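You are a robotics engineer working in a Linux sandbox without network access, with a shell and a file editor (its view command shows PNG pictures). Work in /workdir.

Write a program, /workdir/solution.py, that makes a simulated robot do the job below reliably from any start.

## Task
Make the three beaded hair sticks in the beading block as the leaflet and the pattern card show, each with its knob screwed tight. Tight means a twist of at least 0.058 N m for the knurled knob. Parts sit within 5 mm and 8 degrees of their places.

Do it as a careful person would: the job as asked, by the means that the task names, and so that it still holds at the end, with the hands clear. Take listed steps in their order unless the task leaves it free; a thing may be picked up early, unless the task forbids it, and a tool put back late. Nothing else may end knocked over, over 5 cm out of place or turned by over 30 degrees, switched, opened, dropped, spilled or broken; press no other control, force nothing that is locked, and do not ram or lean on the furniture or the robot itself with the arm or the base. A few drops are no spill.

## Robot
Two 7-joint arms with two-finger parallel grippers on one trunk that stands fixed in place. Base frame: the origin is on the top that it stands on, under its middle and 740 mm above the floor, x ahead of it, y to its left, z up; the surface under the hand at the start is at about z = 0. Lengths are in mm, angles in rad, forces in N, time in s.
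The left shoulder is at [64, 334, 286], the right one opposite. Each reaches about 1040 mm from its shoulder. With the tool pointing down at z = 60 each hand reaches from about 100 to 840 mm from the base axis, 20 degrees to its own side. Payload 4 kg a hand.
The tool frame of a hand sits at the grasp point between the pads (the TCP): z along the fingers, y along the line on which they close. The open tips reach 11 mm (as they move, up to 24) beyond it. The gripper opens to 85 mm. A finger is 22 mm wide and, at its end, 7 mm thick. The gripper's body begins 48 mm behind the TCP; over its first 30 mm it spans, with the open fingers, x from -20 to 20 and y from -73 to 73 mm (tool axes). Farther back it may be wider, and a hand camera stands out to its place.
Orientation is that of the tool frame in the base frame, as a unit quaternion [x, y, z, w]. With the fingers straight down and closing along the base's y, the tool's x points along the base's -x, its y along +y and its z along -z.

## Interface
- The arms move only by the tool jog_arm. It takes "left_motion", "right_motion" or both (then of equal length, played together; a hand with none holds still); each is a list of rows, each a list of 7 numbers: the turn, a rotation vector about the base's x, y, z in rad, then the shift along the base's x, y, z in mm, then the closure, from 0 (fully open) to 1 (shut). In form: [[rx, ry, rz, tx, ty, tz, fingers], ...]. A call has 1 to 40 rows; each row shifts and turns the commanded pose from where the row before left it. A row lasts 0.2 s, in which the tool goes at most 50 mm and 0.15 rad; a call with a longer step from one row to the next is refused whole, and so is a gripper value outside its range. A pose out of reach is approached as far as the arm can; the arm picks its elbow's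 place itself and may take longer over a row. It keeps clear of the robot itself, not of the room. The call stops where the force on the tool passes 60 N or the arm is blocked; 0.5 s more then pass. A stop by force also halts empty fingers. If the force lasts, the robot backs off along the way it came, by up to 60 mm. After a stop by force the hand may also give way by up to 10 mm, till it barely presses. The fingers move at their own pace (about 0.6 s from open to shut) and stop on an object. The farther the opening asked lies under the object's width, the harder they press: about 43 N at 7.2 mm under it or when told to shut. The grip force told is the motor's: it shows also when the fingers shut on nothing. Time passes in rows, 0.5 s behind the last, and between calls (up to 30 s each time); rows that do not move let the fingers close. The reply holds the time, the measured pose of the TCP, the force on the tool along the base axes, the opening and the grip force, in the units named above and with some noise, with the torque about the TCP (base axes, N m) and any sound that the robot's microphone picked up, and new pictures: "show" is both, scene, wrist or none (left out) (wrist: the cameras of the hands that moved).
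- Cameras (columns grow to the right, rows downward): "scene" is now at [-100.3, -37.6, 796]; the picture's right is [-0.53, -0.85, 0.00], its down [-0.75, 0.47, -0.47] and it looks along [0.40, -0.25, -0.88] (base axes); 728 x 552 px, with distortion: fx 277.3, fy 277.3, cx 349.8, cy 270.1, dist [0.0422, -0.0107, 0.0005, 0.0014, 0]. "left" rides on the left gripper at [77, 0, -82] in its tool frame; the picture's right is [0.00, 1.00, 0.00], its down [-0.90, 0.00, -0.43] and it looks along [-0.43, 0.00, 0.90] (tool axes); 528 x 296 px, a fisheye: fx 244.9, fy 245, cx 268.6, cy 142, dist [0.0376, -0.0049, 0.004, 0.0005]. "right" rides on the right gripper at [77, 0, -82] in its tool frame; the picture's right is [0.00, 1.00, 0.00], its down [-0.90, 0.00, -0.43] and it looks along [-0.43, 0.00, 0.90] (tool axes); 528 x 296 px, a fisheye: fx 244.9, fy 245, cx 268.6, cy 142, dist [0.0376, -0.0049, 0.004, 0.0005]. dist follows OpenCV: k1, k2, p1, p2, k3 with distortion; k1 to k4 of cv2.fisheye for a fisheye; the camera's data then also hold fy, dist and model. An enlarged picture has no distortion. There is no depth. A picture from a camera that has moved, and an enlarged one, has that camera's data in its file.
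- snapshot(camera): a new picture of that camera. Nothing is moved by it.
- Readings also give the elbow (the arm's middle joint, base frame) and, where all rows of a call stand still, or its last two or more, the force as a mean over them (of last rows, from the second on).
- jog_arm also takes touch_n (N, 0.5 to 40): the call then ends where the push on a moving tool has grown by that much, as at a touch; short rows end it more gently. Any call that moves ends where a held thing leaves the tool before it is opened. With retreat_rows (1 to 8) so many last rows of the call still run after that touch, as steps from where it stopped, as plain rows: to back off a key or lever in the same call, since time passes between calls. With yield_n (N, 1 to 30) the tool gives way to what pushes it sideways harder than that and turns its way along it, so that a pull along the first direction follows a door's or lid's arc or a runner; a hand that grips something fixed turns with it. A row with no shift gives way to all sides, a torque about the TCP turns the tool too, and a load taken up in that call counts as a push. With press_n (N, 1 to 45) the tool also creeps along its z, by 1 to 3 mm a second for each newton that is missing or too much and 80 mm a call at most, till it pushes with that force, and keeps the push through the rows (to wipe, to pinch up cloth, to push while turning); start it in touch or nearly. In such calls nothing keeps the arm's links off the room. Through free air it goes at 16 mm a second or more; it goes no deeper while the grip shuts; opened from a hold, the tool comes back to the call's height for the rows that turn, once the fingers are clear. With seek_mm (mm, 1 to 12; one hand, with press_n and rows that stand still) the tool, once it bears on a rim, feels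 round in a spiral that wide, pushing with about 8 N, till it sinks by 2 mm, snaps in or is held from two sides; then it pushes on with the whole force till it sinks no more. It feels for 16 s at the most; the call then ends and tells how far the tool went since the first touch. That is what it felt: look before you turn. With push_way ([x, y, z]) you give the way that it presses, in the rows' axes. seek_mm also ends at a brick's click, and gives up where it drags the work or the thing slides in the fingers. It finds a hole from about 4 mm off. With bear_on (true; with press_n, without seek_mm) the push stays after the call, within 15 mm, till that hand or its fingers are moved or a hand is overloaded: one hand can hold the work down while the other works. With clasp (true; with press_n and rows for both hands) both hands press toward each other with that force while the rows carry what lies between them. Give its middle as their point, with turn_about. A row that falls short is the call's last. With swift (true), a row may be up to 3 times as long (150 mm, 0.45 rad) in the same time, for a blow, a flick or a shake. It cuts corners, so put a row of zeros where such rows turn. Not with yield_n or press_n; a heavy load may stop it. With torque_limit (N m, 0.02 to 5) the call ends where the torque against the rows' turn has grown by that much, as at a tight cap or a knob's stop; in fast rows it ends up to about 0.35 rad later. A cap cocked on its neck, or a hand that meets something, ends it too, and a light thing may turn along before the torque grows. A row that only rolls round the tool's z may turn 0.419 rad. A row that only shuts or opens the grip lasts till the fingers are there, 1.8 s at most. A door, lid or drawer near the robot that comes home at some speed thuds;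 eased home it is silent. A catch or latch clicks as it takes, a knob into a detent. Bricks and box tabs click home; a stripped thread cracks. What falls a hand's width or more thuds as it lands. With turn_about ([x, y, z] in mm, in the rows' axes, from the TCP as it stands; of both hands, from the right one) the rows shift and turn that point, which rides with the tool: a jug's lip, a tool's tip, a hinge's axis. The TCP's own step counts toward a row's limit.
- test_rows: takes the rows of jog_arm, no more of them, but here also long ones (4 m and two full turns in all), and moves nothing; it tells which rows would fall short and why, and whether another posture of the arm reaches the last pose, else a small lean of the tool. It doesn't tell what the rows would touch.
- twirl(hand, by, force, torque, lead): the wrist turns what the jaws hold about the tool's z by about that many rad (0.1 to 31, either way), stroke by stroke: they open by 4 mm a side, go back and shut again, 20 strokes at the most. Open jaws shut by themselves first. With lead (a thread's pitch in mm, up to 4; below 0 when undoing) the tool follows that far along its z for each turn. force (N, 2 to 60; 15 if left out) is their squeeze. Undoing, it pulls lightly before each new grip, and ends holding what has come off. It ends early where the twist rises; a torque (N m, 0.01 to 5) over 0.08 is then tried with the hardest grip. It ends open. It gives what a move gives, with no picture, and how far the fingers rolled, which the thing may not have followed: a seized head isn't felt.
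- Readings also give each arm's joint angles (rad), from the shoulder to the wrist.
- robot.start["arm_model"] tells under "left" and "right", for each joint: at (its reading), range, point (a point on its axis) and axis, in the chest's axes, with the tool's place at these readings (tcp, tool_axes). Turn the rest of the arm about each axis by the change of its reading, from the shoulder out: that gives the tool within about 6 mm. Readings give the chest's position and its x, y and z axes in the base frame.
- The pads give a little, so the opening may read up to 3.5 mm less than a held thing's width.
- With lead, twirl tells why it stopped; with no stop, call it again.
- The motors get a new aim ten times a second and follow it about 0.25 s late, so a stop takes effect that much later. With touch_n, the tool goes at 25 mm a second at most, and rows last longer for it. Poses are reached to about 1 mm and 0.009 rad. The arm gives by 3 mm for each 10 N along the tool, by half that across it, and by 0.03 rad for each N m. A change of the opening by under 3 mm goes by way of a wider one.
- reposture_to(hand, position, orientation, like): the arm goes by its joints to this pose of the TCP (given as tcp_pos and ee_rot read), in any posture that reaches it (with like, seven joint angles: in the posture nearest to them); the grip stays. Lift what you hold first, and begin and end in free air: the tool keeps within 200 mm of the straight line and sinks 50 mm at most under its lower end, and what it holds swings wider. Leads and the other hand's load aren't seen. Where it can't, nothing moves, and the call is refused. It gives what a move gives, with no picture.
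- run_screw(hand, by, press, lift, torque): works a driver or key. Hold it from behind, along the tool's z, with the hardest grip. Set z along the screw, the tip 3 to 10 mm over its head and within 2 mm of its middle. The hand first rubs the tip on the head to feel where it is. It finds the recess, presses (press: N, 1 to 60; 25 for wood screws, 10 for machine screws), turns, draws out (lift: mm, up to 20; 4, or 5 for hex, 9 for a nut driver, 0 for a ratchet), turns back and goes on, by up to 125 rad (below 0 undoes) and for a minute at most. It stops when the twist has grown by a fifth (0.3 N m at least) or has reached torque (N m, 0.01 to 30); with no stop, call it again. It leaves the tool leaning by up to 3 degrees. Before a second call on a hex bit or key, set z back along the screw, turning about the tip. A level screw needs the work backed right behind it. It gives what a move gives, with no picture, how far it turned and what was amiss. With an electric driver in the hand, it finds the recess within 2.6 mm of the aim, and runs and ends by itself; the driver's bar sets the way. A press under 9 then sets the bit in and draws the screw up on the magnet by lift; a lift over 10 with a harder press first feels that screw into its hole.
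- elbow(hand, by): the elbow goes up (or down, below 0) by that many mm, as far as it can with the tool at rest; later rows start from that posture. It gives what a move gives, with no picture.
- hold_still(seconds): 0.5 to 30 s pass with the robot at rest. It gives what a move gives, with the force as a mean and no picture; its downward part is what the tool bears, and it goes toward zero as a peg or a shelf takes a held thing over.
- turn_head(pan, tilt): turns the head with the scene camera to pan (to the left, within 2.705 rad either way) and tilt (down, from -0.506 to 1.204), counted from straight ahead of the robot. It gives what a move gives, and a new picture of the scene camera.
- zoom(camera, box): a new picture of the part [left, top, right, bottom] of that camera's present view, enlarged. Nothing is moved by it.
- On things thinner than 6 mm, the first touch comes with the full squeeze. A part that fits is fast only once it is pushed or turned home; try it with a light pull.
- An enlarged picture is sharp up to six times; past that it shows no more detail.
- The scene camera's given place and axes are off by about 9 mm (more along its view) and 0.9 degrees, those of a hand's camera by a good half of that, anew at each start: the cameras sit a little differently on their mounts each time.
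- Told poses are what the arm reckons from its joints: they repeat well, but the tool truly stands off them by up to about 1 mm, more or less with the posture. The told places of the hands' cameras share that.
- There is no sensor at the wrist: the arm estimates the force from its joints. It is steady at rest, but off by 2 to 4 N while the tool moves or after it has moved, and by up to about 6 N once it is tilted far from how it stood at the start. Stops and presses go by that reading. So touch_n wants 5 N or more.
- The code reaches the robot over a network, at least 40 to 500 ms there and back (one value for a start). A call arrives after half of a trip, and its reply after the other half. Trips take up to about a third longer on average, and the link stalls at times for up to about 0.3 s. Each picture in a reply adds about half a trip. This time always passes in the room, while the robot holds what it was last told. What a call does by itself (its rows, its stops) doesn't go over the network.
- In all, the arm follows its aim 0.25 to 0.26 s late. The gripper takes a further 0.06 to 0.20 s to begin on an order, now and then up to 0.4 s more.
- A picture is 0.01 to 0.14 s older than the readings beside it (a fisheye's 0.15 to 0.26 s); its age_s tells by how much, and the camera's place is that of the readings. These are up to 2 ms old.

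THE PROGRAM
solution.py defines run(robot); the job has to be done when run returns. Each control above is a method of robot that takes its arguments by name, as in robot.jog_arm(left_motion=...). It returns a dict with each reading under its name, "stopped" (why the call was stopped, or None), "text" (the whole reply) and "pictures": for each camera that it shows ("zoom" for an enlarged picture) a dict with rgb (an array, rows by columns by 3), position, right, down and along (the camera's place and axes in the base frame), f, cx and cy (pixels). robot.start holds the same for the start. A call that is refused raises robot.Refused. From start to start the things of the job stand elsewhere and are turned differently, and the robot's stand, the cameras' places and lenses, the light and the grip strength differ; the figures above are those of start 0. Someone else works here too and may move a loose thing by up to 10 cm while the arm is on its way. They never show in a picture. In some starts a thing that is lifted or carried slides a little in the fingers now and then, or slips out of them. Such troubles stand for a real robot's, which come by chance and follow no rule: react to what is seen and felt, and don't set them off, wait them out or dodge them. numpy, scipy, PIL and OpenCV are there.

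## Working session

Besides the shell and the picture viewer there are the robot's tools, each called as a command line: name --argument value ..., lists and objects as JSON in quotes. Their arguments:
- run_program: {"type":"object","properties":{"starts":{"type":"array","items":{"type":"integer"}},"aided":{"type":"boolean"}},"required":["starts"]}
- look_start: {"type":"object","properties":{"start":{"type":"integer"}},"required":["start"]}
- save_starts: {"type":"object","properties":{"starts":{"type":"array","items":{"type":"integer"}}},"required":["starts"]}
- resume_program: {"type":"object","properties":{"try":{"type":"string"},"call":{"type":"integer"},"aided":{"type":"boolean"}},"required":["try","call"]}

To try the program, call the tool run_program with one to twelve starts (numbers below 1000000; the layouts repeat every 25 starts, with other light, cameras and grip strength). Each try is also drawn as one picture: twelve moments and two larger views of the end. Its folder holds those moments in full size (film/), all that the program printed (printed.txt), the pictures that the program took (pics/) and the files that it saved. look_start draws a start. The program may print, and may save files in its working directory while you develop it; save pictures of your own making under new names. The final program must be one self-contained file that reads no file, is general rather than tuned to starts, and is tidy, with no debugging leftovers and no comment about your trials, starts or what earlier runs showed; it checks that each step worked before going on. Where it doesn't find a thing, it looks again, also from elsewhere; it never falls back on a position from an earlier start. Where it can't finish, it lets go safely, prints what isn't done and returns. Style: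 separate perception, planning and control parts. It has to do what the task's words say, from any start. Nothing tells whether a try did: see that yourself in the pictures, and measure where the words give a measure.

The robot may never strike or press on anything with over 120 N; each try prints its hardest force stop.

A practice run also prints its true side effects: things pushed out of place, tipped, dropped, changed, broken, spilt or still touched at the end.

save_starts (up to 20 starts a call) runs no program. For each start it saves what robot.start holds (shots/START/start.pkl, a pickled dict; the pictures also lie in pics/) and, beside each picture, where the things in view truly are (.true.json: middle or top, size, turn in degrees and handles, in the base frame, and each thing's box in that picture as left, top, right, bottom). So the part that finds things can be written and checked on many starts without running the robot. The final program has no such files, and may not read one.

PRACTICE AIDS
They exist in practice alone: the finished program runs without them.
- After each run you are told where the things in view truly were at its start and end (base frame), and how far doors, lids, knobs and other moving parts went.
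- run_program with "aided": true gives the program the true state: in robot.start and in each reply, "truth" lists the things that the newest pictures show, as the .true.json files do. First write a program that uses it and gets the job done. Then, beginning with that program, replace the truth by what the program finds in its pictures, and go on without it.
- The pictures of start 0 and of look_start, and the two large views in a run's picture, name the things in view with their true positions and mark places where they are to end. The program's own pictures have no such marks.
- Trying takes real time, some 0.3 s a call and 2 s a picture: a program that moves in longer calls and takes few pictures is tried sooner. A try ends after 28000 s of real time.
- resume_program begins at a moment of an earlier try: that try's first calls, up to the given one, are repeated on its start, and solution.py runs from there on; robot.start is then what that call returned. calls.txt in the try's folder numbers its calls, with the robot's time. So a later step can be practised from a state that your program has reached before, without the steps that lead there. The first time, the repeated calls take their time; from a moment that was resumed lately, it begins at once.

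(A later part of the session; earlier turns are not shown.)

```bash
cd /workdir; cat dev/src/11_bench.py dev/src/12_parts.py
```

```text
# ---- The block, and the seat of a hand's camera --------------------------------------

def find_block(view, centre, reach):
    """The block's frame, from three dark spots in a row on wood within `reach` of a place.

    The frame lies on the table under the middle hole, with x along the row and away from the robot.
    """
    step = 1.5
    points = grid(frame(at_height(centre, BLOCK_SIZE[2])), (-reach, reach), (-reach, reach), step)
    rgb = view.sample(points)
    hue, saturation, value = hsv(rgb)
    wood = (hue > 12) & (hue < 50) & (saturation > 0.3) & (value > 0.15)
    ring = ring_kernel(8, 14, step)
    darker = 1 - smooth(value, 1.5 / step) / (cv2.filter2D(value, -1, ring) + 0.01)
    darker *= cv2.filter2D(wood.astype(np.float32), -1, ring) > 0.9
    spots = peaks(darker, 0.12, 8)[:60]
    rows = [(min(darker[a], darker[b], darker[c]), a, b, c)
            for a, c in itertools.combinations(spots, 2)
            if abs(apart(points[a], points[c]) - 2 * HOLE_SPACING) < 9
            for b in spots if apart(points[b], (points[a] + points[c]) / 2) < 4]
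    if not rows:
        return None
    holes = np.array([points[at] for at in max(rows)[1:]])
    near, far = sorted(holes[::2], key=norm)
    return frame(at_height(holes.mean(0), 0), far - near)


def hole_ray(view, guess):
    """The direction, in the camera's own axes, of the hole near `guess`."""
    step = 0.2
    points = grid(frame(guess), (-16, 16), (-16, 16), step)
    if not view.shows(points[::20, ::20], border=2).all():
        return None
    red = smooth(view.sample(points)[..., 0], 1)
    light, dark = np.median(red), np.percentile(red, 2)
    for patch in blobs(red < (light + dark) / 2) if dark < 0.6 * light else ():
        width = 2 * step * math.sqrt(len(patch[0]) / math.pi)
        if abs(width - HOLE_WIDTH) < 2 and np.ptp(patch, axis=1).max() * step < HOLE_WIDTH + 3:
            return view.rays(view.project(points[patch].mean(0))) @ view.pose[:3, :3]
    return None


def calibrate(views, block, doubt):
    """Set the seat of the views' camera so that all see the holes alike, and give the block's frame.

    `block` is that frame as far as it is known, which is to about `doubt` mm.
    """
    def seat_of(x):
        return moved(np.eye(4), x[:3], x[3:6] / 100)

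    def block_of(x):
        return moved(block, x[6:9], x[9] / HOLE_SPACING * UP)

    def misses(x, sights):
        seat, holes = seat_of(x), carry(block_of(x), HOLES)
        seen = [(carry(inverse(told @ seat), holes[k]), ray) for told, k, ray in sights]
        off = [(point - ray * (point @ ray))[:2] / (0.1 + norm(point) / 1000) for point, ray in seen]
        return np.concatenate([*off, x / (4, 4, 6, 0.7, 0.7, 0.7, doubt, doubt, 0.4, doubt)])

    x = np.zeros(10)
    for _ in range(3):
        sights = [(view.told, k, ray) for view in views for k, hole in enumerate(carry(block_of(x), HOLES))
                  if (ray := hole_ray(view, hole)) is not None]
        if len(sights) < 5:
            return None
        best = least_squares(misses, x, loss="soft_l1", args=(sights,))
        x = best.x
        views[0].seat[:] = seat_of(x)
    return block_of(x) if len(sights) >= 10 and np.median(np.abs(best.fun)) < 1.5 else None


def numbered_forwards(views, block):
    """Whether the numerals, read from the side of the block that bears them, go along its x."""
    ink = {}
    for side in (-1, 1):
        face = block @ frame((0, side * BLOCK_SIZE[1] / 2, 0), z=(0, -1, 0))
        points = grid(face, (-100, 100), (12, 42), 1)
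        outward = side * block[:3, 1]
        view = max((view for view in views if view.shows(points[::5, ::5]).all()), default=None,
                   key=lambda view: unit(view.eye - face[:3, 3]) @ outward)
        value = smooth(hsv(view.sample(points))[2], 0.7) if view else np.ones(points.shape[:2])
        marks = np.max(1 - value / (np.median(value, axis=1, keepdims=True) + 0.01), axis=0)
        ink[side] = np.median([marks[100 + at - 8:100 + at + 8].max() for at in (-75, 0, 75)])
    return ink[-1] >= ink[1]


# ---- The leaflet and the card --------------------------------------------------------

@dataclass
class Board:
    """A printed board that leans back: x runs along its foot, y up its face, z out of it."""
    pose: np.ndarray
    width: int

    def box(self):
        return Box.spanning(self.pose, (0, 0, -120), (self.width, BOARD_LENGTH, 0), pad=6)


def print_cloud(views):
    """Printed marks that two views share, as points in space."""
    sift = cv2.SIFT_create(contrastThreshold=0.015)
    marks = []
    for view in views:
        grey = cv2.cvtColor(np.uint8(np.clip(view.rgb, 0, 1) * 255), cv2.COLOR_RGB2GRAY)
        found, looks = sift.detectAndCompute(cv2.resize(grey, None, fx=2, fy=2), None)
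        if len(found) > 1:
            marks.append((view, view.rays(np.array([mark.pt for mark in found]) / 2 - 0.25), looks))
    cloud = [np.zeros((0, 3))]
    for (one, rays, looks), (other, other_rays, other_looks) in itertools.combinations(marks, 2):
        pairs = [(first.queryIdx, first.trainIdx)
                 for first, second in cv2.BFMatcher().knnMatch(looks, other_looks, 2)
                 if first.distance < 0.8 * second.distance]
        if pairs:
            both = np.stack([rays[[a for a, _ in pairs]], other_rays[[b for _, b in pairs]]], 1)
            points = meeting_point([one.eye, other.eye], both)
            miss = norm(np.cross(points - one.eye, both[:, 0]), axis=1)
            cloud.append(points[(miss < 3) & (norm(np.cross(both[:, 0], both[:, 1]), axis=1) > 0.15)])
    return np.concatenate(cloud)


def find_boards(views):
    """The leaflet and the card: each a leaning plane that print lies on, between two edges of paper."""
    cloud = print_cloud(views)
    cloud = cloud[(cloud[:, 2] > 10) & (cloud[:, 2] < 320)]
    chance, boards = np.random.default_rng(0), []
    widths = list(BOARD_WIDTHS)
    while widths and len(cloud) >= 20:
        a, b, c = cloud[chance.integers(len(cloud), size=(3, 3000))]
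        normals = unit(np.cross(b - a, c - a))
        leaning = np.abs(np.abs(normals[:, 2]) - 0.5) < 0.2
        near = np.abs(cloud @ normals.T - np.sum(a * normals, axis=1)) < 4
        on = near[:, np.argmax(near.sum(0) * leaning)]
        for _ in range(3):
            if on.sum() < 20:
                return boards
            plane = plane_of(cloud[on])
            x, _, off = carry(inverse(plane), cloud).T
            left, width = paper_span(views, plane, x[on], widths)
            on = (np.abs(off) < 4) & (x > left) & (x < left + width)
        boards.append(Board(plane @ frame((left, 0, 0)), width))
        widths.remove(width)
        cloud = cloud[boards[-1].box().distance(cloud) > 15]
    return boards


def plane_of(points):
    """The leaning plane through points, with its origin and its x axis on the table."""
    middle = points.mean(0)
    normal = np.linalg.svd(points - middle, full_matrices=False)[2][2]
    normal *= np.sign(normal[2])
    plane = frame(middle, np.cross(UP, normal), normal)
    return plane @ frame((0, -middle[2] / plane[2, 1], 0))


def paper_span(views, plane, marks, widths):
    """The left edge and the width of a sheet: brightness steps up at one side and down at the other."""
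    start = marks.min() - max(widths)
    points = grid(plane, (start, marks.max() + max(widths)), (0, BOARD_LENGTH), (1, 3))
    tones = np.log(np.array([view.sample(points)[..., 2] for view in views]) + 0.05)
    rise = np.clip(tones[..., 6:] - tones[..., :-6], -0.08, 0.08).mean((0, 1))
    spans = []
    for width in widths:
        lefts = start + 3 + np.arange(len(rise) - width)
        covered = np.mean(np.abs(marks[:, None] - lefts - width / 2) < width / 2, axis=0)
        scores = rise[:-width] - rise[width:] + 0.05 * covered
        spans.append((scores.max(), lefts[scores.argmax()], width))
    return max(spans)[1:]


HUES = {"red": 6, "brass": 42, "yellow": 50, "green": 106, "teal": 180, "blue": 225,
        "purple": 265, "pink": 335}
GOLDEN = ("brass", "yellow")


def hue_name(hue):
    return min(HUES, key=lambda name: abs(wrap(hue - HUES[name], 360)))


def colour_of(pixels):
    """The kit's colour that most of these pixels have, or None."""
    hue, saturation, value = (channel.ravel() for channel in hsv(pixels.reshape(1, -1, 3)))
    coloured = (saturation > 0.3) & (value > 0.1)
    if coloured.mean() > 0.3:
        return hue_name(np.median(wrap(hue[coloured] - 140, 360)) + 140)
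    return "white" if np.median(value) > 0.3 else None


def read_pattern(rgb):
    """The beads of each stick, bottom up, on a square-on picture of the card (1 mm a pixel)."""
    _, saturation, value = hsv(rgb)
    cover = ((saturation > 0.35) & (value > 0.3)).sum(0) > 70
    columns = [run for is_column, run in runs(cover) if is_column and 25 < len(run) < 70]
    pattern = []
    for column in columns:
        middle = column[len(column) // 2]
        rows = [colour_of(row) for row in rgb[:, middle - 12:middle + 13]]
        bands = [(colour, len(run)) for colour, run in runs(rows) if len(run) >= 6]
        brass = [k for k, (colour, _) in enumerate(bands) if colour == "brass"]
        between = bands[brass[0]:brass[-1]] if brass else []
        pattern.append(tuple(colour for colour, height in between if colour != "brass" and height > 15))
    complete = len(pattern) == 3 and all(len(beads) == BEADS_PER_STICK and None not in beads for beads in pattern)
    return tuple(pattern) if complete else None


def runs(values):
    for value, run in itertools.groupby(range(len(values)), key=values.__getitem__):
        yield value, list(run)


def find_pattern(views, boards):
    """The pattern as most views of the card have it.  Their brightest blend is free of the fingers."""
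    readings = []
    for board in boards:
        points = grid(board.pose, (0, board.width), (0, BOARD_LENGTH), 1)
        pictures = np.array([view.sample(points) for view in views])
        blend = np.take_along_axis(pictures, pictures.max(3, keepdims=True).argmax(0)[None], 0)[0]
        readings += filter(None, map(read_pattern, [*pictures, blend]))
    return max(readings, key=readings.count, default=None)


# ---- The mat -------------------------------------------------------------------------

class Mat:
    """The pegged mat, from its frame on the table."""

    def __init__(self, pose):
        self.pose, self.half = pose, MAT_SIZE / 2
        self.box = Box.spanning(pose, (*-self.half, 0), (*self.half, MAT_HEIGHT), pad=0.3)
        ticks = (np.arange(PEG_SPACING / 2 - half, half, PEG_SPACING) for half in self.half)
        self.pegs = [carry(pose, (x, y, MAT_HEIGHT + 2)) for x, y in itertools.product(*ticks)]

    def inside(self, point):
        """How far a place lies inside the mat's edge; below 0 outside."""
        return np.min(self.half - np.abs(carry(inverse(self.pose), point)[:2]))

    def inward(self, point):
        local = carry(inverse(self.pose), point)[:2]
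        axis = np.argmin(self.half - np.abs(local))
        return -np.sign(local[axis]) * self.pose[:3, axis]


def find_mat(views, area):
    """The grey-blue rectangle of the mat's size within a grid of points."""
    points = area + MAT_HEIGHT * UP
    pictures = np.array([view.sample(points) for view in views])
    blueness = np.log(pictures + 0.02) @ (-1, -0.3, 1)
    blueness = np.ma.median(np.ma.array(blueness, mask=pictures.max(3) < 0.25), axis=0)
    blueness = smooth((blueness - np.ma.median(blueness)).filled(0), 1)
    found = [(15, None)]
    for level in np.arange(0.03, 0.2, 0.01):
        for patch in blobs(cv2.morphologyEx(np.uint8(blueness > level), cv2.MORPH_OPEN, np.ones((17, 17), np.uint8))):
            centre, size, angle = cv2.minAreaRect(points[patch][:, :2].astype(np.float32))
            pose = frame((*centre, 0), heading(deg(angle + 90 * (size[1] > size[0]))))
            found.append((norm(sorted(size, reverse=True) - MAT_SIZE), Mat(pose)))
    return min(found, key=lambda entry: entry[0])[1]


# ---- Beads and knobs -----------------------------------------------------------------

@dataclass(eq=False)
class Part:
    """A bead or knob on the table.  `fit` is its pose, once it has been seen from near by."""
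    colour: str
    place: np.ndarray
    votes: int = 1
    fit: Fit = None

    @property
    def shape(self):
        return KIT[self.colour]

    @property
    def is_sure(self):
        """Marks on the pale table can pass for a white bead in a view or two."""
        return self.colour != "white" or self.votes > 2 or self.fit is not None

    def box(self):
        return Box.rod(self.place - UP, self.place + UP, self.shape.radius + (1 if self.fit else 2.5))


def alike(colour, other):
    return colour == other or (colour in GOLDEN and other in GOLDEN)


def in_plain_sight(eye, point, solids):
    way = point + np.linspace(0, 0.85, 60)[:, None] * (eye - point)
    return all(solid.distance(way).min() > 0 for solid in solids)


def coloured_spots(rgb, step):
    """Colour and pixels of each patch that has a part's size."""
    hue, saturation, value = hsv(smooth(rgb, 0.7))
    for names in [GOLDEN] + [(name,) for name in HUES if name not in GOLDEN]:
        golden = names == GOLDEN
        off = np.abs(wrap(hue - np.mean([HUES[name] for name in names]), 360))
        mask = (off < (11 if golden else 15)) & (saturation > (0.42 if golden else 0.3)) & (value > 0.15)
        mask = cv2.morphologyEx(np.uint8(mask), cv2.MORPH_CLOSE, np.ones((3, 3), np.uint8))
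        for patch in blobs(mask):
            sides = sorted(cv2.minAreaRect(np.float32(np.column_stack(patch) * step))[1])
            if 70 < len(patch[0]) * step ** 2 < 650 and sides[0] > 8 and sides[1] < 36:
                yield hue_name(np.median(hue[patch])) if golden else names[0], patch


def white_spots(rgb, step, on_mat):
    """A white bead shows as a dark hole in a ring that is bright all round."""
    _, saturation, value = hsv(rgb)
    ring, value = ring_kernel(5, 6.5, step), smooth(value, 1 / step)
    level, tint = (cv2.filter2D(channel, -1, ring) for channel in (value, saturation))
    around = cv2.filter2D(value, -1, ring_kernel(13, 18, step))
    hole = (cv2.erode(value, np.uint8(ring > 0)) - value) / (level + 0.01)
    hole *= (tint < 0.22) & (level > 0.35) & (level > around * np.where(on_mat, 1.1, 0.92))
    return [("white", ([row], [column])) for row, column in peaks(hole, 0.05, 8)]


def spot_parts(views, area, solids, mat):
    """The parts that the views show within a grid of points, best attested first."""
    points, step = area + 10 * UP, norm(area[0, 1] - area[0, 0])
    on_mat = mat.box.distance(area) < 1 if mat else False
    groups = []
    for view in views:
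        rgb = view.sample(points)
        for colour, patch in [*coloured_spots(rgb, step), *white_spots(rgb, step, on_mat)]:
            point = points[patch].mean(0)
            if unit(view.eye - point)[2] < 0.6 or not in_plain_sight(view.eye, point, solids):
                continue
            top = (9 if colour == "white" else 7) + (MAT_HEIGHT if mat and mat.inside(point) > 0 else 0)
            point = view.on_level(view.project(point), top)
            group = next((group for group in groups
                          if alike(group[0][0], colour) and apart(group[0][1], point) < 13), None)
            if group is None:
                groups.append(group := [])
            group.append((colour, point))
    parts = []
    for group in sorted(groups, key=lambda group: (group[0][0] == "white", -len(group))):
        colours, places = zip(*group)
        part = Part(max(colours, key=colours.count), np.median(places, axis=0), len(group))
        if all(apart(part.place, other.place) > 12 for other in parts):
            parts.append(part)
    return sorted(parts, key=lambda part: -part.votes)


def upright_poses(shape, place, floor):
    return [(frame(at_height(place, floor + shape.height / 2), heading(spin)), LEVEL + turning(UP))
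            for spin in np.arange(0, shape.pitch - 0.1, 0.2)]


def resting_poses(shape, place, mat):
    """Each way that a part can rest at a place, with the freedoms that it then has."""
    depth = mat.inside(place) if mat else -100
    for floor in [0.0] * bool(depth < 3) + [MAT_HEIGHT] * bool(depth > -6):
        yield from upright_poses(shape, place, floor)
        for way in np.arange(0, math.pi * (2 if shape.has_top else 1), 0.2):
            yield frame(at_height(place, floor + shape.width / 2), UP, heading(way)), LEVEL + turning(UP)
    if -shape.radius - 3 < depth < 4:
        hinge = np.cross(mat.inward(place), UP)
        for slope in (0.35, 0.6, 0.85):
            height = shape.width / 2 * math.sin(slope) + shape.height / 2 * (math.cos(slope) - 1)
            for pose, _ in upright_poses(shape, place, height):
                pose = moved(pose, turn=hinge * slope)
                yield pose, LEVEL + turning(hinge) + sliding(UP) + turning(pose[:3, 2]) * (not shape.is_round)


def locate(shape, guesses, views, reach):
    """The best fit to all views, from pairs of a rough pose and its freedoms."""
    rough = []
    for pose, freedoms in guesses:
        pose = sweep(shape, pose, views[-1], reach).pose
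        rough.append((sum(sweep(shape, pose, view, 1).evidence for view in views), pose, freedoms))
    rough.sort(key=lambda entry: -entry[0])
    return best_of(refine(shape, pose, views, freedoms) for _, pose, freedoms in rough[:5])


def colour_at(view, place, radius):
    disc = grid(frame(place, view.pose[:3, 0], view.eye - place), (-radius, radius), (-radius, radius), 0.5)
    return colour_of(view.sample(disc))


def is_shown(fit, colour, view):
    """Whether a view has both the edges and the colour of a fit."""
    return sweep(fit.shape, fit.pose, view, 1).quality > 0.24 and alike(colour, colour_at(view, fit.place, 6))


def measure_part(part, views, mat):
    """The part's colour and pose from close views, or None if it is not at its place."""
    fits = {colour: locate(KIT[colour], resting_poses(KIT[colour], part.place, mat), views,
                           3 if part.fit else 8)
            for colour in KIT if alike(colour, part.colour)}
    colour = max(fits, key=lambda name: fits[name].evidence + 4 * (name == part.colour))
    return (colour, fits[colour]) if is_shown(fits[colour], colour, views[-1]) else None


def measure_held(shape, expected, tool, view):
    """A held part's pose in the tool's frame.  Between the pads it can only slide and swing."""
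    pose, hinge = tool @ expected, tool[:3, 1]
    ahead = unit(np.cross(hinge, pose[:3, 2]))

    def fit_with(swings, freedoms):
        slides = [moved(pose, ahead * k, hinge * swing) for k in np.arange(-7, 7.1, 0.5) for swing in swings]
        rough = max(slides, key=lambda trial: sweep(shape, trial, view, 0).evidence - 0.5 * norm(trial - pose))
        return refine(shape, rough, [view], sliding(ahead, hinge) + freedoms, stiffness=0.3)

    straight, swung = fit_with([0], []), fit_with(np.arange(-0.3, 0.31, 0.1), turning(hinge))
    fit = swung if swung.quality > straight.quality + 0.06 else straight
    return Fit(shape, inverse(tool) @ fit.pose, fit.found, fit.sought)


# ---- Sticks --------------------------------------------------------------------------

@dataclass(eq=False)
class Stick:
    """A lying stick.  Until it is seen from near by, its place is unsure along the line of sight."""
    pose: np.ndarray
    seen_from: np.ndarray

    def box(self):
        return stick_box(self.pose, 8)

    def is_near(self, other):
        return abs(self.pose[:3, 2] @ other.pose[:3, 2]) > 0.9 and other.box().distance(self.pose[:3, 3]) < 16

    def cradle(self):
        """The piece of the cradle under its shaft."""
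        on_table = frame(at_height(self.pose[:3, 3], 0), UP, at_height(self.pose[:3, 2], 0))
        return Box.spanning(on_table, (0, -28, POINT), (24, 28, 0), pad=4)


def stick_box(pose, radius=COLLAR):
    return Box.rod(*carry(pose, [(0, 0, POINT), (0, 0, TIP)]), radius)


def line_strength(image, way, length, middles):
    """How far lines at `middles` pixels along `way` all stand out from both their sides."""
    def nearby(source, distance, direction):
        return np.roll(source, np.round(-distance * heading(direction)[:2]).astype(int), (1, 0))

    line = np.mean([nearby(image, k, way) for k in np.linspace(-length / 2, length / 2, 9)], axis=0)
    line -= np.maximum(nearby(line, 4, way + math.pi / 2), nearby(line, 4, way - math.pi / 2))
    return np.min([nearby(line, middle, way) for middle in middles], axis=0)


def spot_sticks(view, others, area, solids):
    """The lying sticks in a view, each a dark line that goes on as a golden one.  Other views tell their height."""
    points, step = area + 14 * UP, norm(area[0, 1] - area[0, 0])
    hue, saturation, value = hsv(view.sample(points))
    dark = smooth(-np.log(value + 0.1) / 2, 0.6)
    gold = smooth(saturation * (np.abs(hue - HUES["brass"] - 3) < 10) * (value > 0.2), 0.6)
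    ways = np.arange(0, 2 * math.pi, deg(3))
    scores = np.array([np.minimum(line_strength(dark, way, 30 / step, np.array([-75, -48, -21]) / step),
                                  line_strength(gold, way, 24 / step, np.array([18, 50]) / step))
                       for way in ways])
    row = frame((0, 0, 0), area[0, 1] - area[0, 0])
    sticks = []
    for at in peaks(scores.max(0), 0.06, 4)[:12]:
        way = carry(row, heading(ways[scores[:, at[0], at[1]].argmax()]))
        stick = Stick(frame(points[at], UP, way), view.eye)
        if in_plain_sight(view.eye, points[at], solids) and not any(map(stick.is_near, sticks)):
            ends = carry(stick.pose, [(0, 0, POINT), (0, 0, TIP)])
            helpers = [other for other in others if other is not view and other.shows(ends, 10).all()]
            stick.pose = measure_stick(stick, helpers + [view])
            sticks += [stick] * (stick.pose is not None)
    return sticks


def shows_pin(pose, view):
    """Whether a golden line stands out from its surroundings where a stick has its pin."""
    across = unit(np.cross(pose[:3, 2], view.eye - pose[:3, 3]))
    line = carry(pose, [(0, 0, z) for z in range(15, 56, 4)])
    hue, saturation, _ = hsv(view.sample(line + np.array([-8, 8, -1, 0, 1])[:, None, None] * across))
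    return (abs(np.median(hue[2:]) - HUES["brass"] - 3) < 8
            and np.median(saturation[2:].max(0) - saturation[:2].max(0)) > 0.1)


def measure_stick(stick, views):
    """A lying stick's pose, in its cradle or on the table, or None if it is not there."""
    place, along = stick.pose[:3, 3], unit(at_height(stick.pose[:3, 2], 0))
    sight, across = place - stick.seen_from, np.cross(UP, along)
    guesses = []
    for height, slide, swing in itertools.product((20.0, COLLAR), (-4, 6, 16), np.arange(-0.06, 0.07, 0.03)):
        pose = moved(frame(place, UP, along), sight * (height - place[2]) / sight[2] + slide * along, swing * UP)
        guesses.append((pose, LEVEL + sliding(UP) + turning(UP, across, by=0.015)))
    fit = locate(STICK, guesses, views, 7)
    is_there = sweep(STICK, fit.pose, views[-1], 1).quality > 0.24 and shows_pin(fit.pose, views[-1])
    return fit.pose if is_there else None


def measure_held_stick(expected, tool, views):
    """A held stick's pose in the tool's frame."""
    pose = tool @ expected
    along, hinge = pose[:3, 2], tool[:3, 1]
    across = np.cross(hinge, along)
    slides = [moved(pose, along * k + across * m, hinge * swing)
              for k in np.arange(-9, 9.1, 1.5) for m in (0, -3, 3) for swing in np.arange(-0.18, 0.19, 0.045)]
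    slides.sort(key=lambda trial: norm(trial - pose) - sum(sweep(STICK, trial, view, 0).evidence for view in views))
    freedoms = sliding(along, across, hinge) + turning(hinge, across, by=0.012)
    fit = best_of(refine(STICK, trial, views, freedoms, stiffness=0.3) for trial in [pose, *slides[:3]])
    return Fit(STICK, inverse(tool) @ fit.pose, fit.found, fit.sought)


def tip_height(hole):
    return hole[2] - HOLE_DEPTH + TIP - POINT


def measure_tip(view, hole, bare):
    """The tip of the stick that stands loosely in a hole, with `bare` mm of its pin showing."""
    pin = Shape([(radius, z - TIP) for radius, z in [(PIN_END[0][0], TIP - min(bare, 25)), *PIN_END]])
    place = at_height(hole, tip_height(hole))
    for reach in (8, 1.5):
        place = sweep(pin, frame(place, z=place - hole), view, reach).place
    fit = refine(pin, frame(place, z=place - hole), [view], LEVEL)
    golden = colour_at(view, fit.place - 3 * UP, 1.5) in GOLDEN
    return fit.place if fit.quality > 0.38 and golden else None
```

```bash
cd /workdir; cat dev/src/20_planning.py dev/src/21_moves.py
```

```text
# ======================================================================================
# Planning
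# ======================================================================================

class Arm:
    """The kinematics of an arm whose joints roll and bend in turn."""
    SWIVELS = np.arange(-1.2, 1.21, 0.2)[:, None]

    def __init__(self, start, side):
        model = start["arm_model"][side]
        points = start["chest position"] + np.array([*model["point"], model["tcp"]]) @ start["chest axes"]
        self.shoulder = at_height(points[0], points[1, 2])
        self.lengths = norm(np.diff(points[1::2], axis=0), axis=1)
        roll = np.sign(model["axis"][0][2])
        self.signs = np.array([roll, 1, -roll, 1, -roll, 1, -roll])
        self.range = np.array(model["range"])

    def place(self, joints):
        """The elbows, wrists and tool poses for rows of joint angles."""
        angles = np.atleast_2d(joints) * self.signs
        upper = Rotation.from_euler("ZY", angles[:, :2])
        fore = upper * Rotation.from_euler("ZY", angles[:, 2:4])
        tool = fore * Rotation.from_euler("ZYZ", angles[:, 4:] + (0, 0, math.pi))
        elbows = self.shoulder + upper.apply(self.lengths[0] * UP)
        wrists = elbows + fore.apply(self.lengths[1] * UP)
        poses = np.tile(np.eye(4), (len(angles), 1, 1))
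        poses[:, :3, :3], poses[:, :3, 3] = tool.as_matrix(), wrists + tool.apply(self.lengths[2] * UP)
        return elbows, wrists, poses

    def postures(self, poses):
        """Joint angles along a row of poses, for each swivel of the elbow and both ways of the wrist."""
        upper, fore, hand = self.lengths
        poses = np.repeat(poses, len(self.SWIVELS), axis=0)
        swivels = np.resize(self.SWIVELS, (len(poses), 1))
        reach = poses[:, :3, 3] - hand * poses[:, :3, 2] - self.shoulder
        span, ahead = norm(reach, axis=1, keepdims=True), unit(reach)
        side = unit(np.cross(UP, ahead))
        along = np.minimum((upper ** 2 + span ** 2 - fore ** 2) / (2 * span), upper)
        out = np.cos(swivels) * np.cross(ahead, side) + np.sin(swivels) * side
        elbows = along * ahead + np.sqrt(upper ** 2 - along ** 2) * out
        way = np.where(np.sum(elbows[:, :2] * ahead[:, :2], axis=1) < 0, -1, 1)
        first = np.column_stack([np.arctan2(way * elbows[:, 1], way * elbows[:, 0]),
                                 way * np.arccos(unit(elbows)[:, 2])])
        turned = Rotation.from_euler("ZY", first)
        x, y, z = turned.inv().apply(reach - elbows).T
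        second = np.column_stack([np.arctan2(y, x), np.arctan2(np.hypot(x, y), z)])
        rest = (turned * Rotation.from_euler("ZY", second)).inv().as_matrix() @ poses[:, :3, :3]
        third = np.column_stack([np.arctan2(rest[:, 1, 2], rest[:, 0, 2]), np.arccos(np.clip(rest[:, 2, 2], -1, 1)),
                                 np.arctan2(-rest[:, 2, 1], rest[:, 2, 0])])
        both = [np.hstack([first, second, wrist]) for wrist in (third, third * (1, -1, 1) + (math.pi, 0, math.pi))]
        rows = wrap(np.stack(both, 1) * self.signs).reshape(-1, len(self.SWIVELS), 2, 7)
        for before, row in zip(rows, rows[1:]):
            swapped = np.abs(wrap(row[:, 0, 4] - before[:, 0, 4])) > math.pi / 2
            row[swapped] = row[swapped, ::-1]
        return rows.reshape(len(rows), -1, 7).swapaxes(0, 1)

    def slack(self, joints):
        """How far each joint is from the nearer end of its range."""
        return np.minimum(joints - self.range[:, 0], self.range[:, 1] - joints)

    def column(self):
        return Box.rod(at_height(self.shoulder, 0), self.shoulder, 52)

    def links(self, joints):
        elbows, wrists, _ = self.place(joints)
        return [Box.rod(self.shoulder, elbows[0], 58), Box.rod(elbows[0], wrists[0], 50)]


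HEAD_STAND = [Box.rod((0, 0, 0), (0, 0, 30), 52), Box.rod((0, 0, 0), (0, 0, 800), 28),
              Box.spanning(np.eye(4), (-110, -35, 55), (85, 35, 135), pad=6),
              Box.rod((-90, -35, 800), (20, 0, 800), 85)]


def finger_reach(opening):
    """How far the fingertips stand beyond the TCP."""
    link = 57.15
    return 24.3 - link + math.sqrt(link ** 2 - (opening / 2 - 5.5) ** 2)


def hand_boxes(tool, opening):
    """The pads, then the fingers' links, the cameras and the body up to the wrist."""
    inner, tip = opening / 2, finger_reach(opening)
    pads = [Box.spanning(tool, (-11, side * inner, low), (11, side * (inner + thick), high))
            for side in (-1, 1) for thick, low, high in ((8, tip - 14, tip), (14, tip - 38, tip - 14))]
    knuckle, joint = np.array([0, 56 + opening / 12, -63 - 0.28 * opening]), np.array([0, inner + 26, tip - 51])
    links = [Box(tool @ frame(side * (knuckle + joint) / 2, z=side * (joint - knuckle)),
                 (12, 4, norm(joint - knuckle) / 2), pad=3) for side in np.array([(1, -1, 1), (1, 1, 1)])]
    spans = [((-12, -inner - 31, tip - 60), (12, inner + 31, tip - 40)), ((-18, -42, -93), (18, 42, -40)),
             ((-12, -knuckle[1] - 4, -93), (12, knuckle[1] + 4, knuckle[2])),
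             ((40, -18, -103), (95, 18, -64)), ((30, -44, -168), (76, 44, -122))]
    return (pads + links + [Box.spanning(tool, low, high, pad=3) for low, high in spans]
            + [Box.rod(*carry(tool, [(0, 0, -112), (0, 0, -310)]), 44)])


@functools.lru_cache(maxsize=None)
def hand_balls(opening):
    return np.vstack([box.balls(15 if box.pad else 7) for box in hand_boxes(np.eye(4), opening)])


AMPLE = 40.0


def least_gap(centres, radii, solids):
    """The least gap between balls and solids, counted up to AMPLE."""
    centres, radii = centres.reshape(-1, 3), np.broadcast_to(radii, centres.shape[:-1]).ravel()
    reach = radii[:, None] + AMPLE
    low, high = (centres - reach).min(0), (centres + reach).max(0)
    return min([AMPLE] + [np.min(solid.distance(centres) - radii) for solid in solids
                          if (solid.high > low).all() and (solid.low < high).all()])


def cheapest_first(options, work_out):
    """The plans for the options, by their whole cost.  Each option comes with a cost of its own."""
    queue = [(cost, k, option, None) for k, (cost, option) in enumerate(options)]
    heapq.heapify(queue)
    while queue:
        cost, k, option, plan = heapq.heappop(queue)
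        if plan is not None:
            yield plan
        elif (plan := work_out(*option)) is not None:
            plan.cost += cost
            heapq.heappush(queue, (plan.cost, k, option, plan))


def seconds(start, end):
    """About how long the joints take from one posture to another."""
    change = np.abs(end - start)
    return 3 * change.max(-1) + 0.3 * change.sum(-1)


@dataclass
class Plan:
    """Tool poses to pass on straight lines, and the arm's posture at each of them."""
    way: list
    joints: np.ndarray
    opening: float
    cost: float
    held: np.ndarray = None


class Planner:
    """Finds postures and routes for one arm.  The fingers may come nearer to `floors` than to `solids`."""
    LEAST_GAP, FAIR_GAP, TRAVEL_GAP = 1.5, 8.0, 15.0

    def __init__(self, arm, joints, solids, floors):
        self.arm, self.joints, self.solids, self.floors = arm, joints, solids, floors

    def hand_gap(self, poses, opening, load=None, floors_only=False):
        poses, balls = np.reshape(poses, (-1, 4, 4)), hand_balls(round(opening))
        if load is not None:
            balls = np.vstack([balls, load.balls(10)])
        centres = balls[:, :3] @ poses[:, :3, :3].swapaxes(1, 2) + poses[:, None, :3, 3]
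        gap = least_gap(centres, balls[:, 3], self.floors) + self.FAIR_GAP - self.LEAST_GAP
        return gap if floors_only else min(gap, least_gap(centres, balls[:, 3], self.solids))

    def arm_gap(self, joints):
        """The gap of the links to the solids, and of the hand to its own upper arm."""
        elbows, wrists, poses = self.arm.place(joints)
        shoulder, parts = self.arm.shoulder, np.linspace(0, 1, 9)[:, None, None]
        links = np.concatenate([shoulder + (0.4 + 0.6 * parts) * (elbows - shoulder),
                                elbows + parts * (wrists - elbows)])
        radii = np.repeat([52, 44], 9)[:, None]
        balls = hand_balls(40)[::5]
        hand = balls[:, :3] @ poses[:, :3, :3].swapaxes(1, 2) + poses[:, None, :3, 3] - shoulder
        upper = unit(elbows - shoulder)[:, None]
        nearest = np.clip(np.sum(hand * upper, axis=2, keepdims=True), 0, self.arm.lengths[0]) * upper
        folded = np.min(norm(hand - nearest, axis=2) - balls[:, 3]) - 56
        return min(folded, least_gap(links, radii, self.solids + self.floors))

    def tightness(self, gap):
        return 0.15 * max(self.FAIR_GAP - gap, 0) ** 2 + 0.01 * (AMPLE - gap)

    def plan(self, way, opening, held=None):
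        """The best postures for a way, or None if the hand or the arm cannot go it."""
        poses, marks = [way[0]], [0]
        for start, end in zip(way, way[1:]):
            poses += between(start, end, 25, 0.2)
            marks.append(len(poses) - 1)
        rows = self.arm.postures(np.array(poses))
        slack = self.arm.slack(rows).min(1)
        jumps = np.abs(np.diff(rows[:, :, 4:], axis=1)).max((1, 2), initial=0)
        usable = np.nonzero((slack.min(1) > 0.025) & (slack[:, 3] > 0.2 * (rows[:, :, 3].min(1) < 1))
                            & (jumps < 0.6))[0]
        if not len(usable) or (gap := self.hand_gap(poses, opening)) < self.LEAST_GAP:
            return None
        costs = (0.25 * seconds(self.joints, rows[:, 0]) + 2.5 * np.repeat(self.arm.SWIVELS ** 2, 2)
                 + 10 * np.maximum(0.15 - slack, 0).sum(1) + 3 * jumps
                 + 5 * np.maximum(0.3 - np.abs(rows[:, :, 5]).min(1), 0)
                 + np.maximum(np.abs(rows[:, :, [4, 6]]).max(1) - (1.5, 2), 0) @ (4, 2))

        def with_arm(joints):
            arm_gap = self.arm_gap(joints)
            cost = self.tightness(gap) + self.tightness(arm_gap / 3)
            return Plan(way, joints[marks], opening, cost, held) if arm_gap > 6 else None

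        return next(cheapest_first([(costs[k], (rows[k],)) for k in usable], with_arm), None)

    def is_straight_on(self, start, end, joints, opening, load):
        """Whether a pose with these joint angles is near enough to go there on a straight line."""
        change = np.abs(joints - self.joints)
        if change[:6].max() > 0.5 or change[6] > 1.1:
            return False
        needed = min(self.FAIR_GAP, self.hand_gap([start, end], opening, load) - 1)
        return self.hand_gap(between(start, end, 15, 0.12), opening, load) >= needed

    def route(self, goal, opening, load):
        """Postures to pass, each reached from the last by turning all joints evenly."""
        def gap_at(joints):
            return min(self.hand_gap(self.arm.place(joints)[2], opening, load), self.arm_gap(joints))

        def is_clear(start, end):
            joints = np.linspace(start, end, math.ceil(np.abs(end - start).max() / 0.04) + 2)
            places = self.arm.place(joints)[2][:, :3, 3]
            if (Box.rod(places[0], places[-1] + 1e-6, 160).distance(places).max() > 0
                    or places[:, 2].min() < places[[0, -1], 2].min() - 35):
                return False
            ends = [gap_at(joints[k]) - 3 for k in (0, -1)]
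            if min(ends) >= self.TRAVEL_GAP:
                return gap_at(joints) >= self.TRAVEL_GAP
            first, middle, last = np.array_split(joints, 3)
            return all(gap_at(part) >= min(self.TRAVEL_GAP, needed)
                       for part, needed in ((first, ends[0]), (middle, np.mean(ends) + 3), (last, ends[1]))
                       if len(part))

        if is_clear(self.joints, goal):
            return [goal]
        nodes = [self.joints, goal, *(joints for joints in self.waypoints(goal) if gap_at(joints) > 25)]
        queue, done = [(0.0, 0.0, [0])], set()
        while queue:
            _, spent, path = heapq.heappop(queue)
            if path[-1] in done or (len(path) > 1 and not is_clear(nodes[path[-2]], nodes[path[-1]])):
                continue
            if path[-1] == 1:
                return [nodes[k] for k in path[1:]]
            done.add(path[-1])
            for k in set(range(len(nodes))) - done if len(path) < 5 else {1}:
                total = spent + 2 + seconds(nodes[path[-1]], nodes[k])
                heapq.heappush(queue, (total + (k != 1) * (2 + seconds(nodes[k], goal)), total, path + [k]))
        return None

    def waypoints(self, goal):
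        """Postures above both ends of a route, and raised ones along it."""
        found = []
        for joints in (self.joints, goal):
            pose = self.arm.place(joints)[2][0]
            for higher in (*(moved(pose, rise * UP) for rise in (70, 150, 260)), backed(pose, 100)):
                postures = self.arm.postures(higher[None])[:, 0]
                found.append(postures[np.argmin(seconds(joints, postures))])
        chance = np.random.default_rng(0)
        for part in np.linspace(0, 1, 28):
            raised = chance.normal((0, -0.3, 0, -0.15, 0, 0, 0), (0.25, 0.2, 0.1, 0.25, 0.3, 0.3, 0.3))
            found.append(self.joints + part * (goal - self.joints) + raised)
        return [joints for joints in found if self.arm.slack(joints).min() > 0.1]


# ---- The ways of the hands -----------------------------------------------------------

HOVER, NEAR = 170.0, 55.0
STICK_OPENING = 28.0
ALL_ROUND = np.radians(np.arange(0, 360, 15))


def approach(pose):
    return [backed(pose, HOVER), backed(pose, NEAR), pose]


def plans_to(planner, poses, opening):
    """Plans for any one of the poses."""
    return cheapest_first([(0.0, ([pose], opening)) for pose in poses], planner.plan)


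def lean_cost(lean):
    return 0.0 if lean == 0 else 6 + 4 * abs(lean)


def look_plans(planner, place, opening):
    """Plans for a look down at a place, by choice from where the hand can go on to it."""
    def work_out(facing, lean):
        pose = tool_pose(place + 30 * UP, facing, lean)
        way = approach(pose)
        eye = carry(way[0], (77, 0, -82))
        if not in_plain_sight(eye, place, planner.solids):
            return None
        plan = planner.plan(way, opening)
        if plan is None and (plan := planner.plan(way[:1], opening)):
            plan.cost += 12
        return plan

    return cheapest_first([(lean_cost(lean), (facing, lean)) for facing in ALL_ROUND[::2]
                           for lean in np.radians([0, 20, -20, 40, -35])], work_out)


def is_upright(pose):
    return tilt_of(pose) < 0.12


def standing_lean(shape, held):
    """The tool's lean at which a held part stands upright, or None if no fit lean does that."""
    for x, y, z in [held[:3, 2]] + [-held[:3, 2]] * (not shape.has_top):
        lean = math.atan2(x, -z)
        if abs(y) < 0.2 and deg(-36) < lean < deg(72):
            return lean
    return None


def grasp_plans(planner, fit):
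    """Plans to take a part.  The best hold it straight; the next best let it be stood up."""
    shape, pose = fit.shape, fit.pose
    grip_point = carry(pose, (0, 0, -3 * shape.has_top))
    if is_upright(pose):
        flats = azimuth(pose[:3, 0]) + math.pi / 2 + shape.pitch * np.arange(shape.sides)
        sides = [(facing, shape.width) for facing in (ALL_ROUND if shape.is_round else flats)]
    else:
        across = shape.width if shape is CUBE else 2 * shape.radius
        widths = [across, shape.height, across, shape.height]
        sides = [(azimuth(pose[:3, 2]) + k * math.pi / 2, width) for k, width in enumerate(widths)
                 if k % 2 == 0 or tilt_of(pose) > 1.4]

    def purpose_cost(facing, lean):
        final = standing_lean(shape, inverse(tool_pose(grip_point, facing, lean)) @ pose)
        if final is None:
            return 25 + lean_cost(lean)
        return lean_cost(lean) if is_upright(pose) else 2 * abs(lean) + 8 * max(-final, 0.3 * final)

    def work_out(facing, lean, width):
        tool = tool_pose(grip_point, facing, lean)

        def gripping(offset, depth):
            return tool @ frame((-offset, 0, depth - finger_reach(width)))

        grips = []
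        for offset in (0, 3.5, -3.5, 7, -7) if lean == 0 else -np.sign(lean) * np.array([3.5, 6, 8]):
            depths = itertools.dropwhile(
                lambda depth: planner.hand_gap(gripping(offset, depth), width, floors_only=True) < planner.FAIR_GAP,
                np.arange(5, -0.1, -0.5))
            grips += [(0.25 * abs(offset) + 0.4 * (5 - depth) + 0.25 * (12 - play), gripping(offset, depth), width + play)
                      for depth in list(depths)[:5:4] for play in (12, 7)]
        grips = [(cost + planner.tightness(gap), cost, grip, opening) for cost, grip, opening in grips
                 if (gap := planner.hand_gap(grip, opening)) >= planner.LEAST_GAP]
        for _, cost, grip, opening in sorted(grips, key=lambda entry: entry[0])[:2]:
            if plan := planner.plan(approach(grip), opening, inverse(grip) @ pose):
                plan.cost += cost
                return plan
        return None

    leans = np.radians([0, 12, -12, 25, -25, 36, -35, 48, 58, 68])
    return cheapest_first([(purpose_cost(facing, lean), (facing, lean, width))
                           for facing, width in sides for lean in leans], work_out)


def free_spots(bench, planner, taker, near):
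    """Bare places on the table, each with a cost, that one arm reaches and from which `taker` lifts straight up."""
    spots = grid(bench.block, (-60, 420), (-190, 130), 10).reshape(-1, 3)
    gaps = np.min([solid.distance(spots + height * UP) - room for solid in planner.solids + planner.floors[1:]
                   for height, room in ((10, 0), (150, 30))], axis=0)
    own, other = (norm((spots - arm.shoulder)[:, :2], axis=1) for arm in (planner.arm, taker))
    costs = (0.3 * np.maximum(70 - gaps, 0) + 0.1 * np.abs(np.clip(other, 320, 580) - other)
             + 0.2 * np.maximum(own - 760, 0) + 0.005 * norm(spots - near, axis=1))
    chosen = []
    for k in np.argsort(costs):
        if len(chosen) < 6 and gaps[k] > 22 and all(apart(spots[k], spot) > 40 for _, spot in chosen):
            chosen.append((costs[k], spots[k]))
    return chosen


def laying_plans(planner, spots, shape, held, lean, opening):
    """Plans to put a held part down at one of the spots, with the tool at the given lean."""
    def work_out(spot, facing):
        tool = tool_pose(spot, facing, lean)
        axis = abs((tool @ held)[2, 2])
        height = shape.height / 2 * axis + shape.width / 2 * math.sqrt(max(1 - axis ** 2, 0))
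        tool = moved(tool, spot + (height + 0.5) * UP - carry(tool, held[:3, 3]))
        for rise in np.arange(0, 12, 0.5):
            raised = moved(tool, rise * UP)
            if planner.hand_gap(raised, shape.width, floors_only=True) >= planner.FAIR_GAP - 0.5:
                return planner.plan([moved(raised, up * UP) for up in (110, 15, 0)], opening, held)
        return None

    return cheapest_first([(cost, (spot, facing)) for cost, spot in spots for facing in ALL_ROUND[::2]], work_out)


CLEARANCE = 27.0


def over_pin(shape, held, facing, tip, rise):
    """The tool pose that has a held part upright, with its underside `rise` above a pin's tip."""
    tool = tool_pose(tip, facing, standing_lean(shape, held))
    return moved(tool, tip + (rise + shape.height / 2) * UP - carry(tool, held[:3, 3]))


def threading_plans(planner, bench, stack, shape, held, opening):
    """Plans to bring a held part down a pin.  Faceted beads are turned as the leaflet shows them."""
    row = azimuth(bench.block[:3, 0])
    facings = ALL_ROUND if shape.is_round else row + (shape is CUBE) * math.pi / 4 + shape.pitch * np.arange(shape.sides)

    def work_out(facing, depth):
        plan = planner.plan([over_pin(shape, held, facing, stack.tip, rise)
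                             for rise in (CLEARANCE + 35, CLEARANCE, -depth)], opening, held)
        if plan and shape is KNOB:
            plan.cost += 2 * abs(plan.joints[-1, 6] - 1.0)
        return plan

    depths = [THREAD_RUN + 3] if shape is KNOB else np.arange(stack.bare + 4, 12, -8)
    return cheapest_first([(3.0 * k, (facing, depth)) for facing in facings for k, depth in enumerate(depths)], work_out)


def stick_grasp_plans(planner, stick, standing_cost):
    """Plans to take a lying stick by its collar.  `standing_cost` tells how a grip suits what follows."""
    def work_out(roll, lean):
        tool = moved(tool_pose(stick[:3, 3], azimuth(stick[:3, 2]), lean), turn=roll * stick[:3, 2])
        for depth in np.arange(8, -0.1, -1):
            grip = tool @ frame((5, 0, depth - finger_reach(2 * COLLAR)))
            if planner.hand_gap(grip, STICK_OPENING, floors_only=True) >= planner.FAIR_GAP + 0.5:
                plan = planner.plan(approach(grip), STICK_OPENING, inverse(grip) @ stick)
                if plan is None or standing_cost(lean) is None:
                    return None
                plan.cost += standing_cost(lean)
                return plan
        return None

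    return cheapest_first([(3 * abs(roll) + 6 * abs(lean + deg(20)), (roll, lean))
                           for roll in np.radians([0, 12, -12, 22, -22, 32, -32])
                           for lean in np.radians([0, -10, -20, -30, 12])], work_out)


def over_hole(held, facing, hole, rise):
    """The tool pose that has a held stick upright, with its point `rise` above a hole."""
    fingers = np.cross(held[:3, 2], np.cross(UP, held[:3, 2]))
    return frame(hole + (rise - POINT) * UP, heading(facing)) @ inverse(frame(held[:3, 3], fingers, held[:3, 2]))


def standing_plans(planner, hole, held):
    """Plans to put a held stick into a hole, to draw the open hand away and to raise it."""
    def work_out(facing):
        way = [over_hole(held, facing, hole, rise) for rise in (75, 18, -HOLE_DEPTH - 2)]
        return planner.plan(way + [moved(way[-1], rise * UP - 30 * heading(facing)) for rise in (10, 125)],
                            STICK_OPENING, held)

    return cheapest_first([(0.0, (facing,)) for facing in np.radians(np.arange(0, 360, 7.5))], work_out)


def holding_plans(planner, stack, behind):
    """Plans to hold a standing stick by its shaft, from about the azimuth `behind`.

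    The hand lies so flat, with its camera below, that the other one can turn above it.
    """
    def work_out(facing, lean):
        grip = backed(tool_pose(stack.hole + 30 * UP, facing, lean), 8)
        near = backed(grip, 32)
        return planner.plan([moved(near, 45 * heading(facing) + 150 * UP), near, grip], STICK_OPENING)

    return cheapest_first([(abs(turn) + 4 * abs(lean + deg(48)), (behind + turn, lean))
                           for turn in np.radians(np.arange(-75, 76, 7.5)) for lean in np.radians([-45, -48, -52])], work_out)
```

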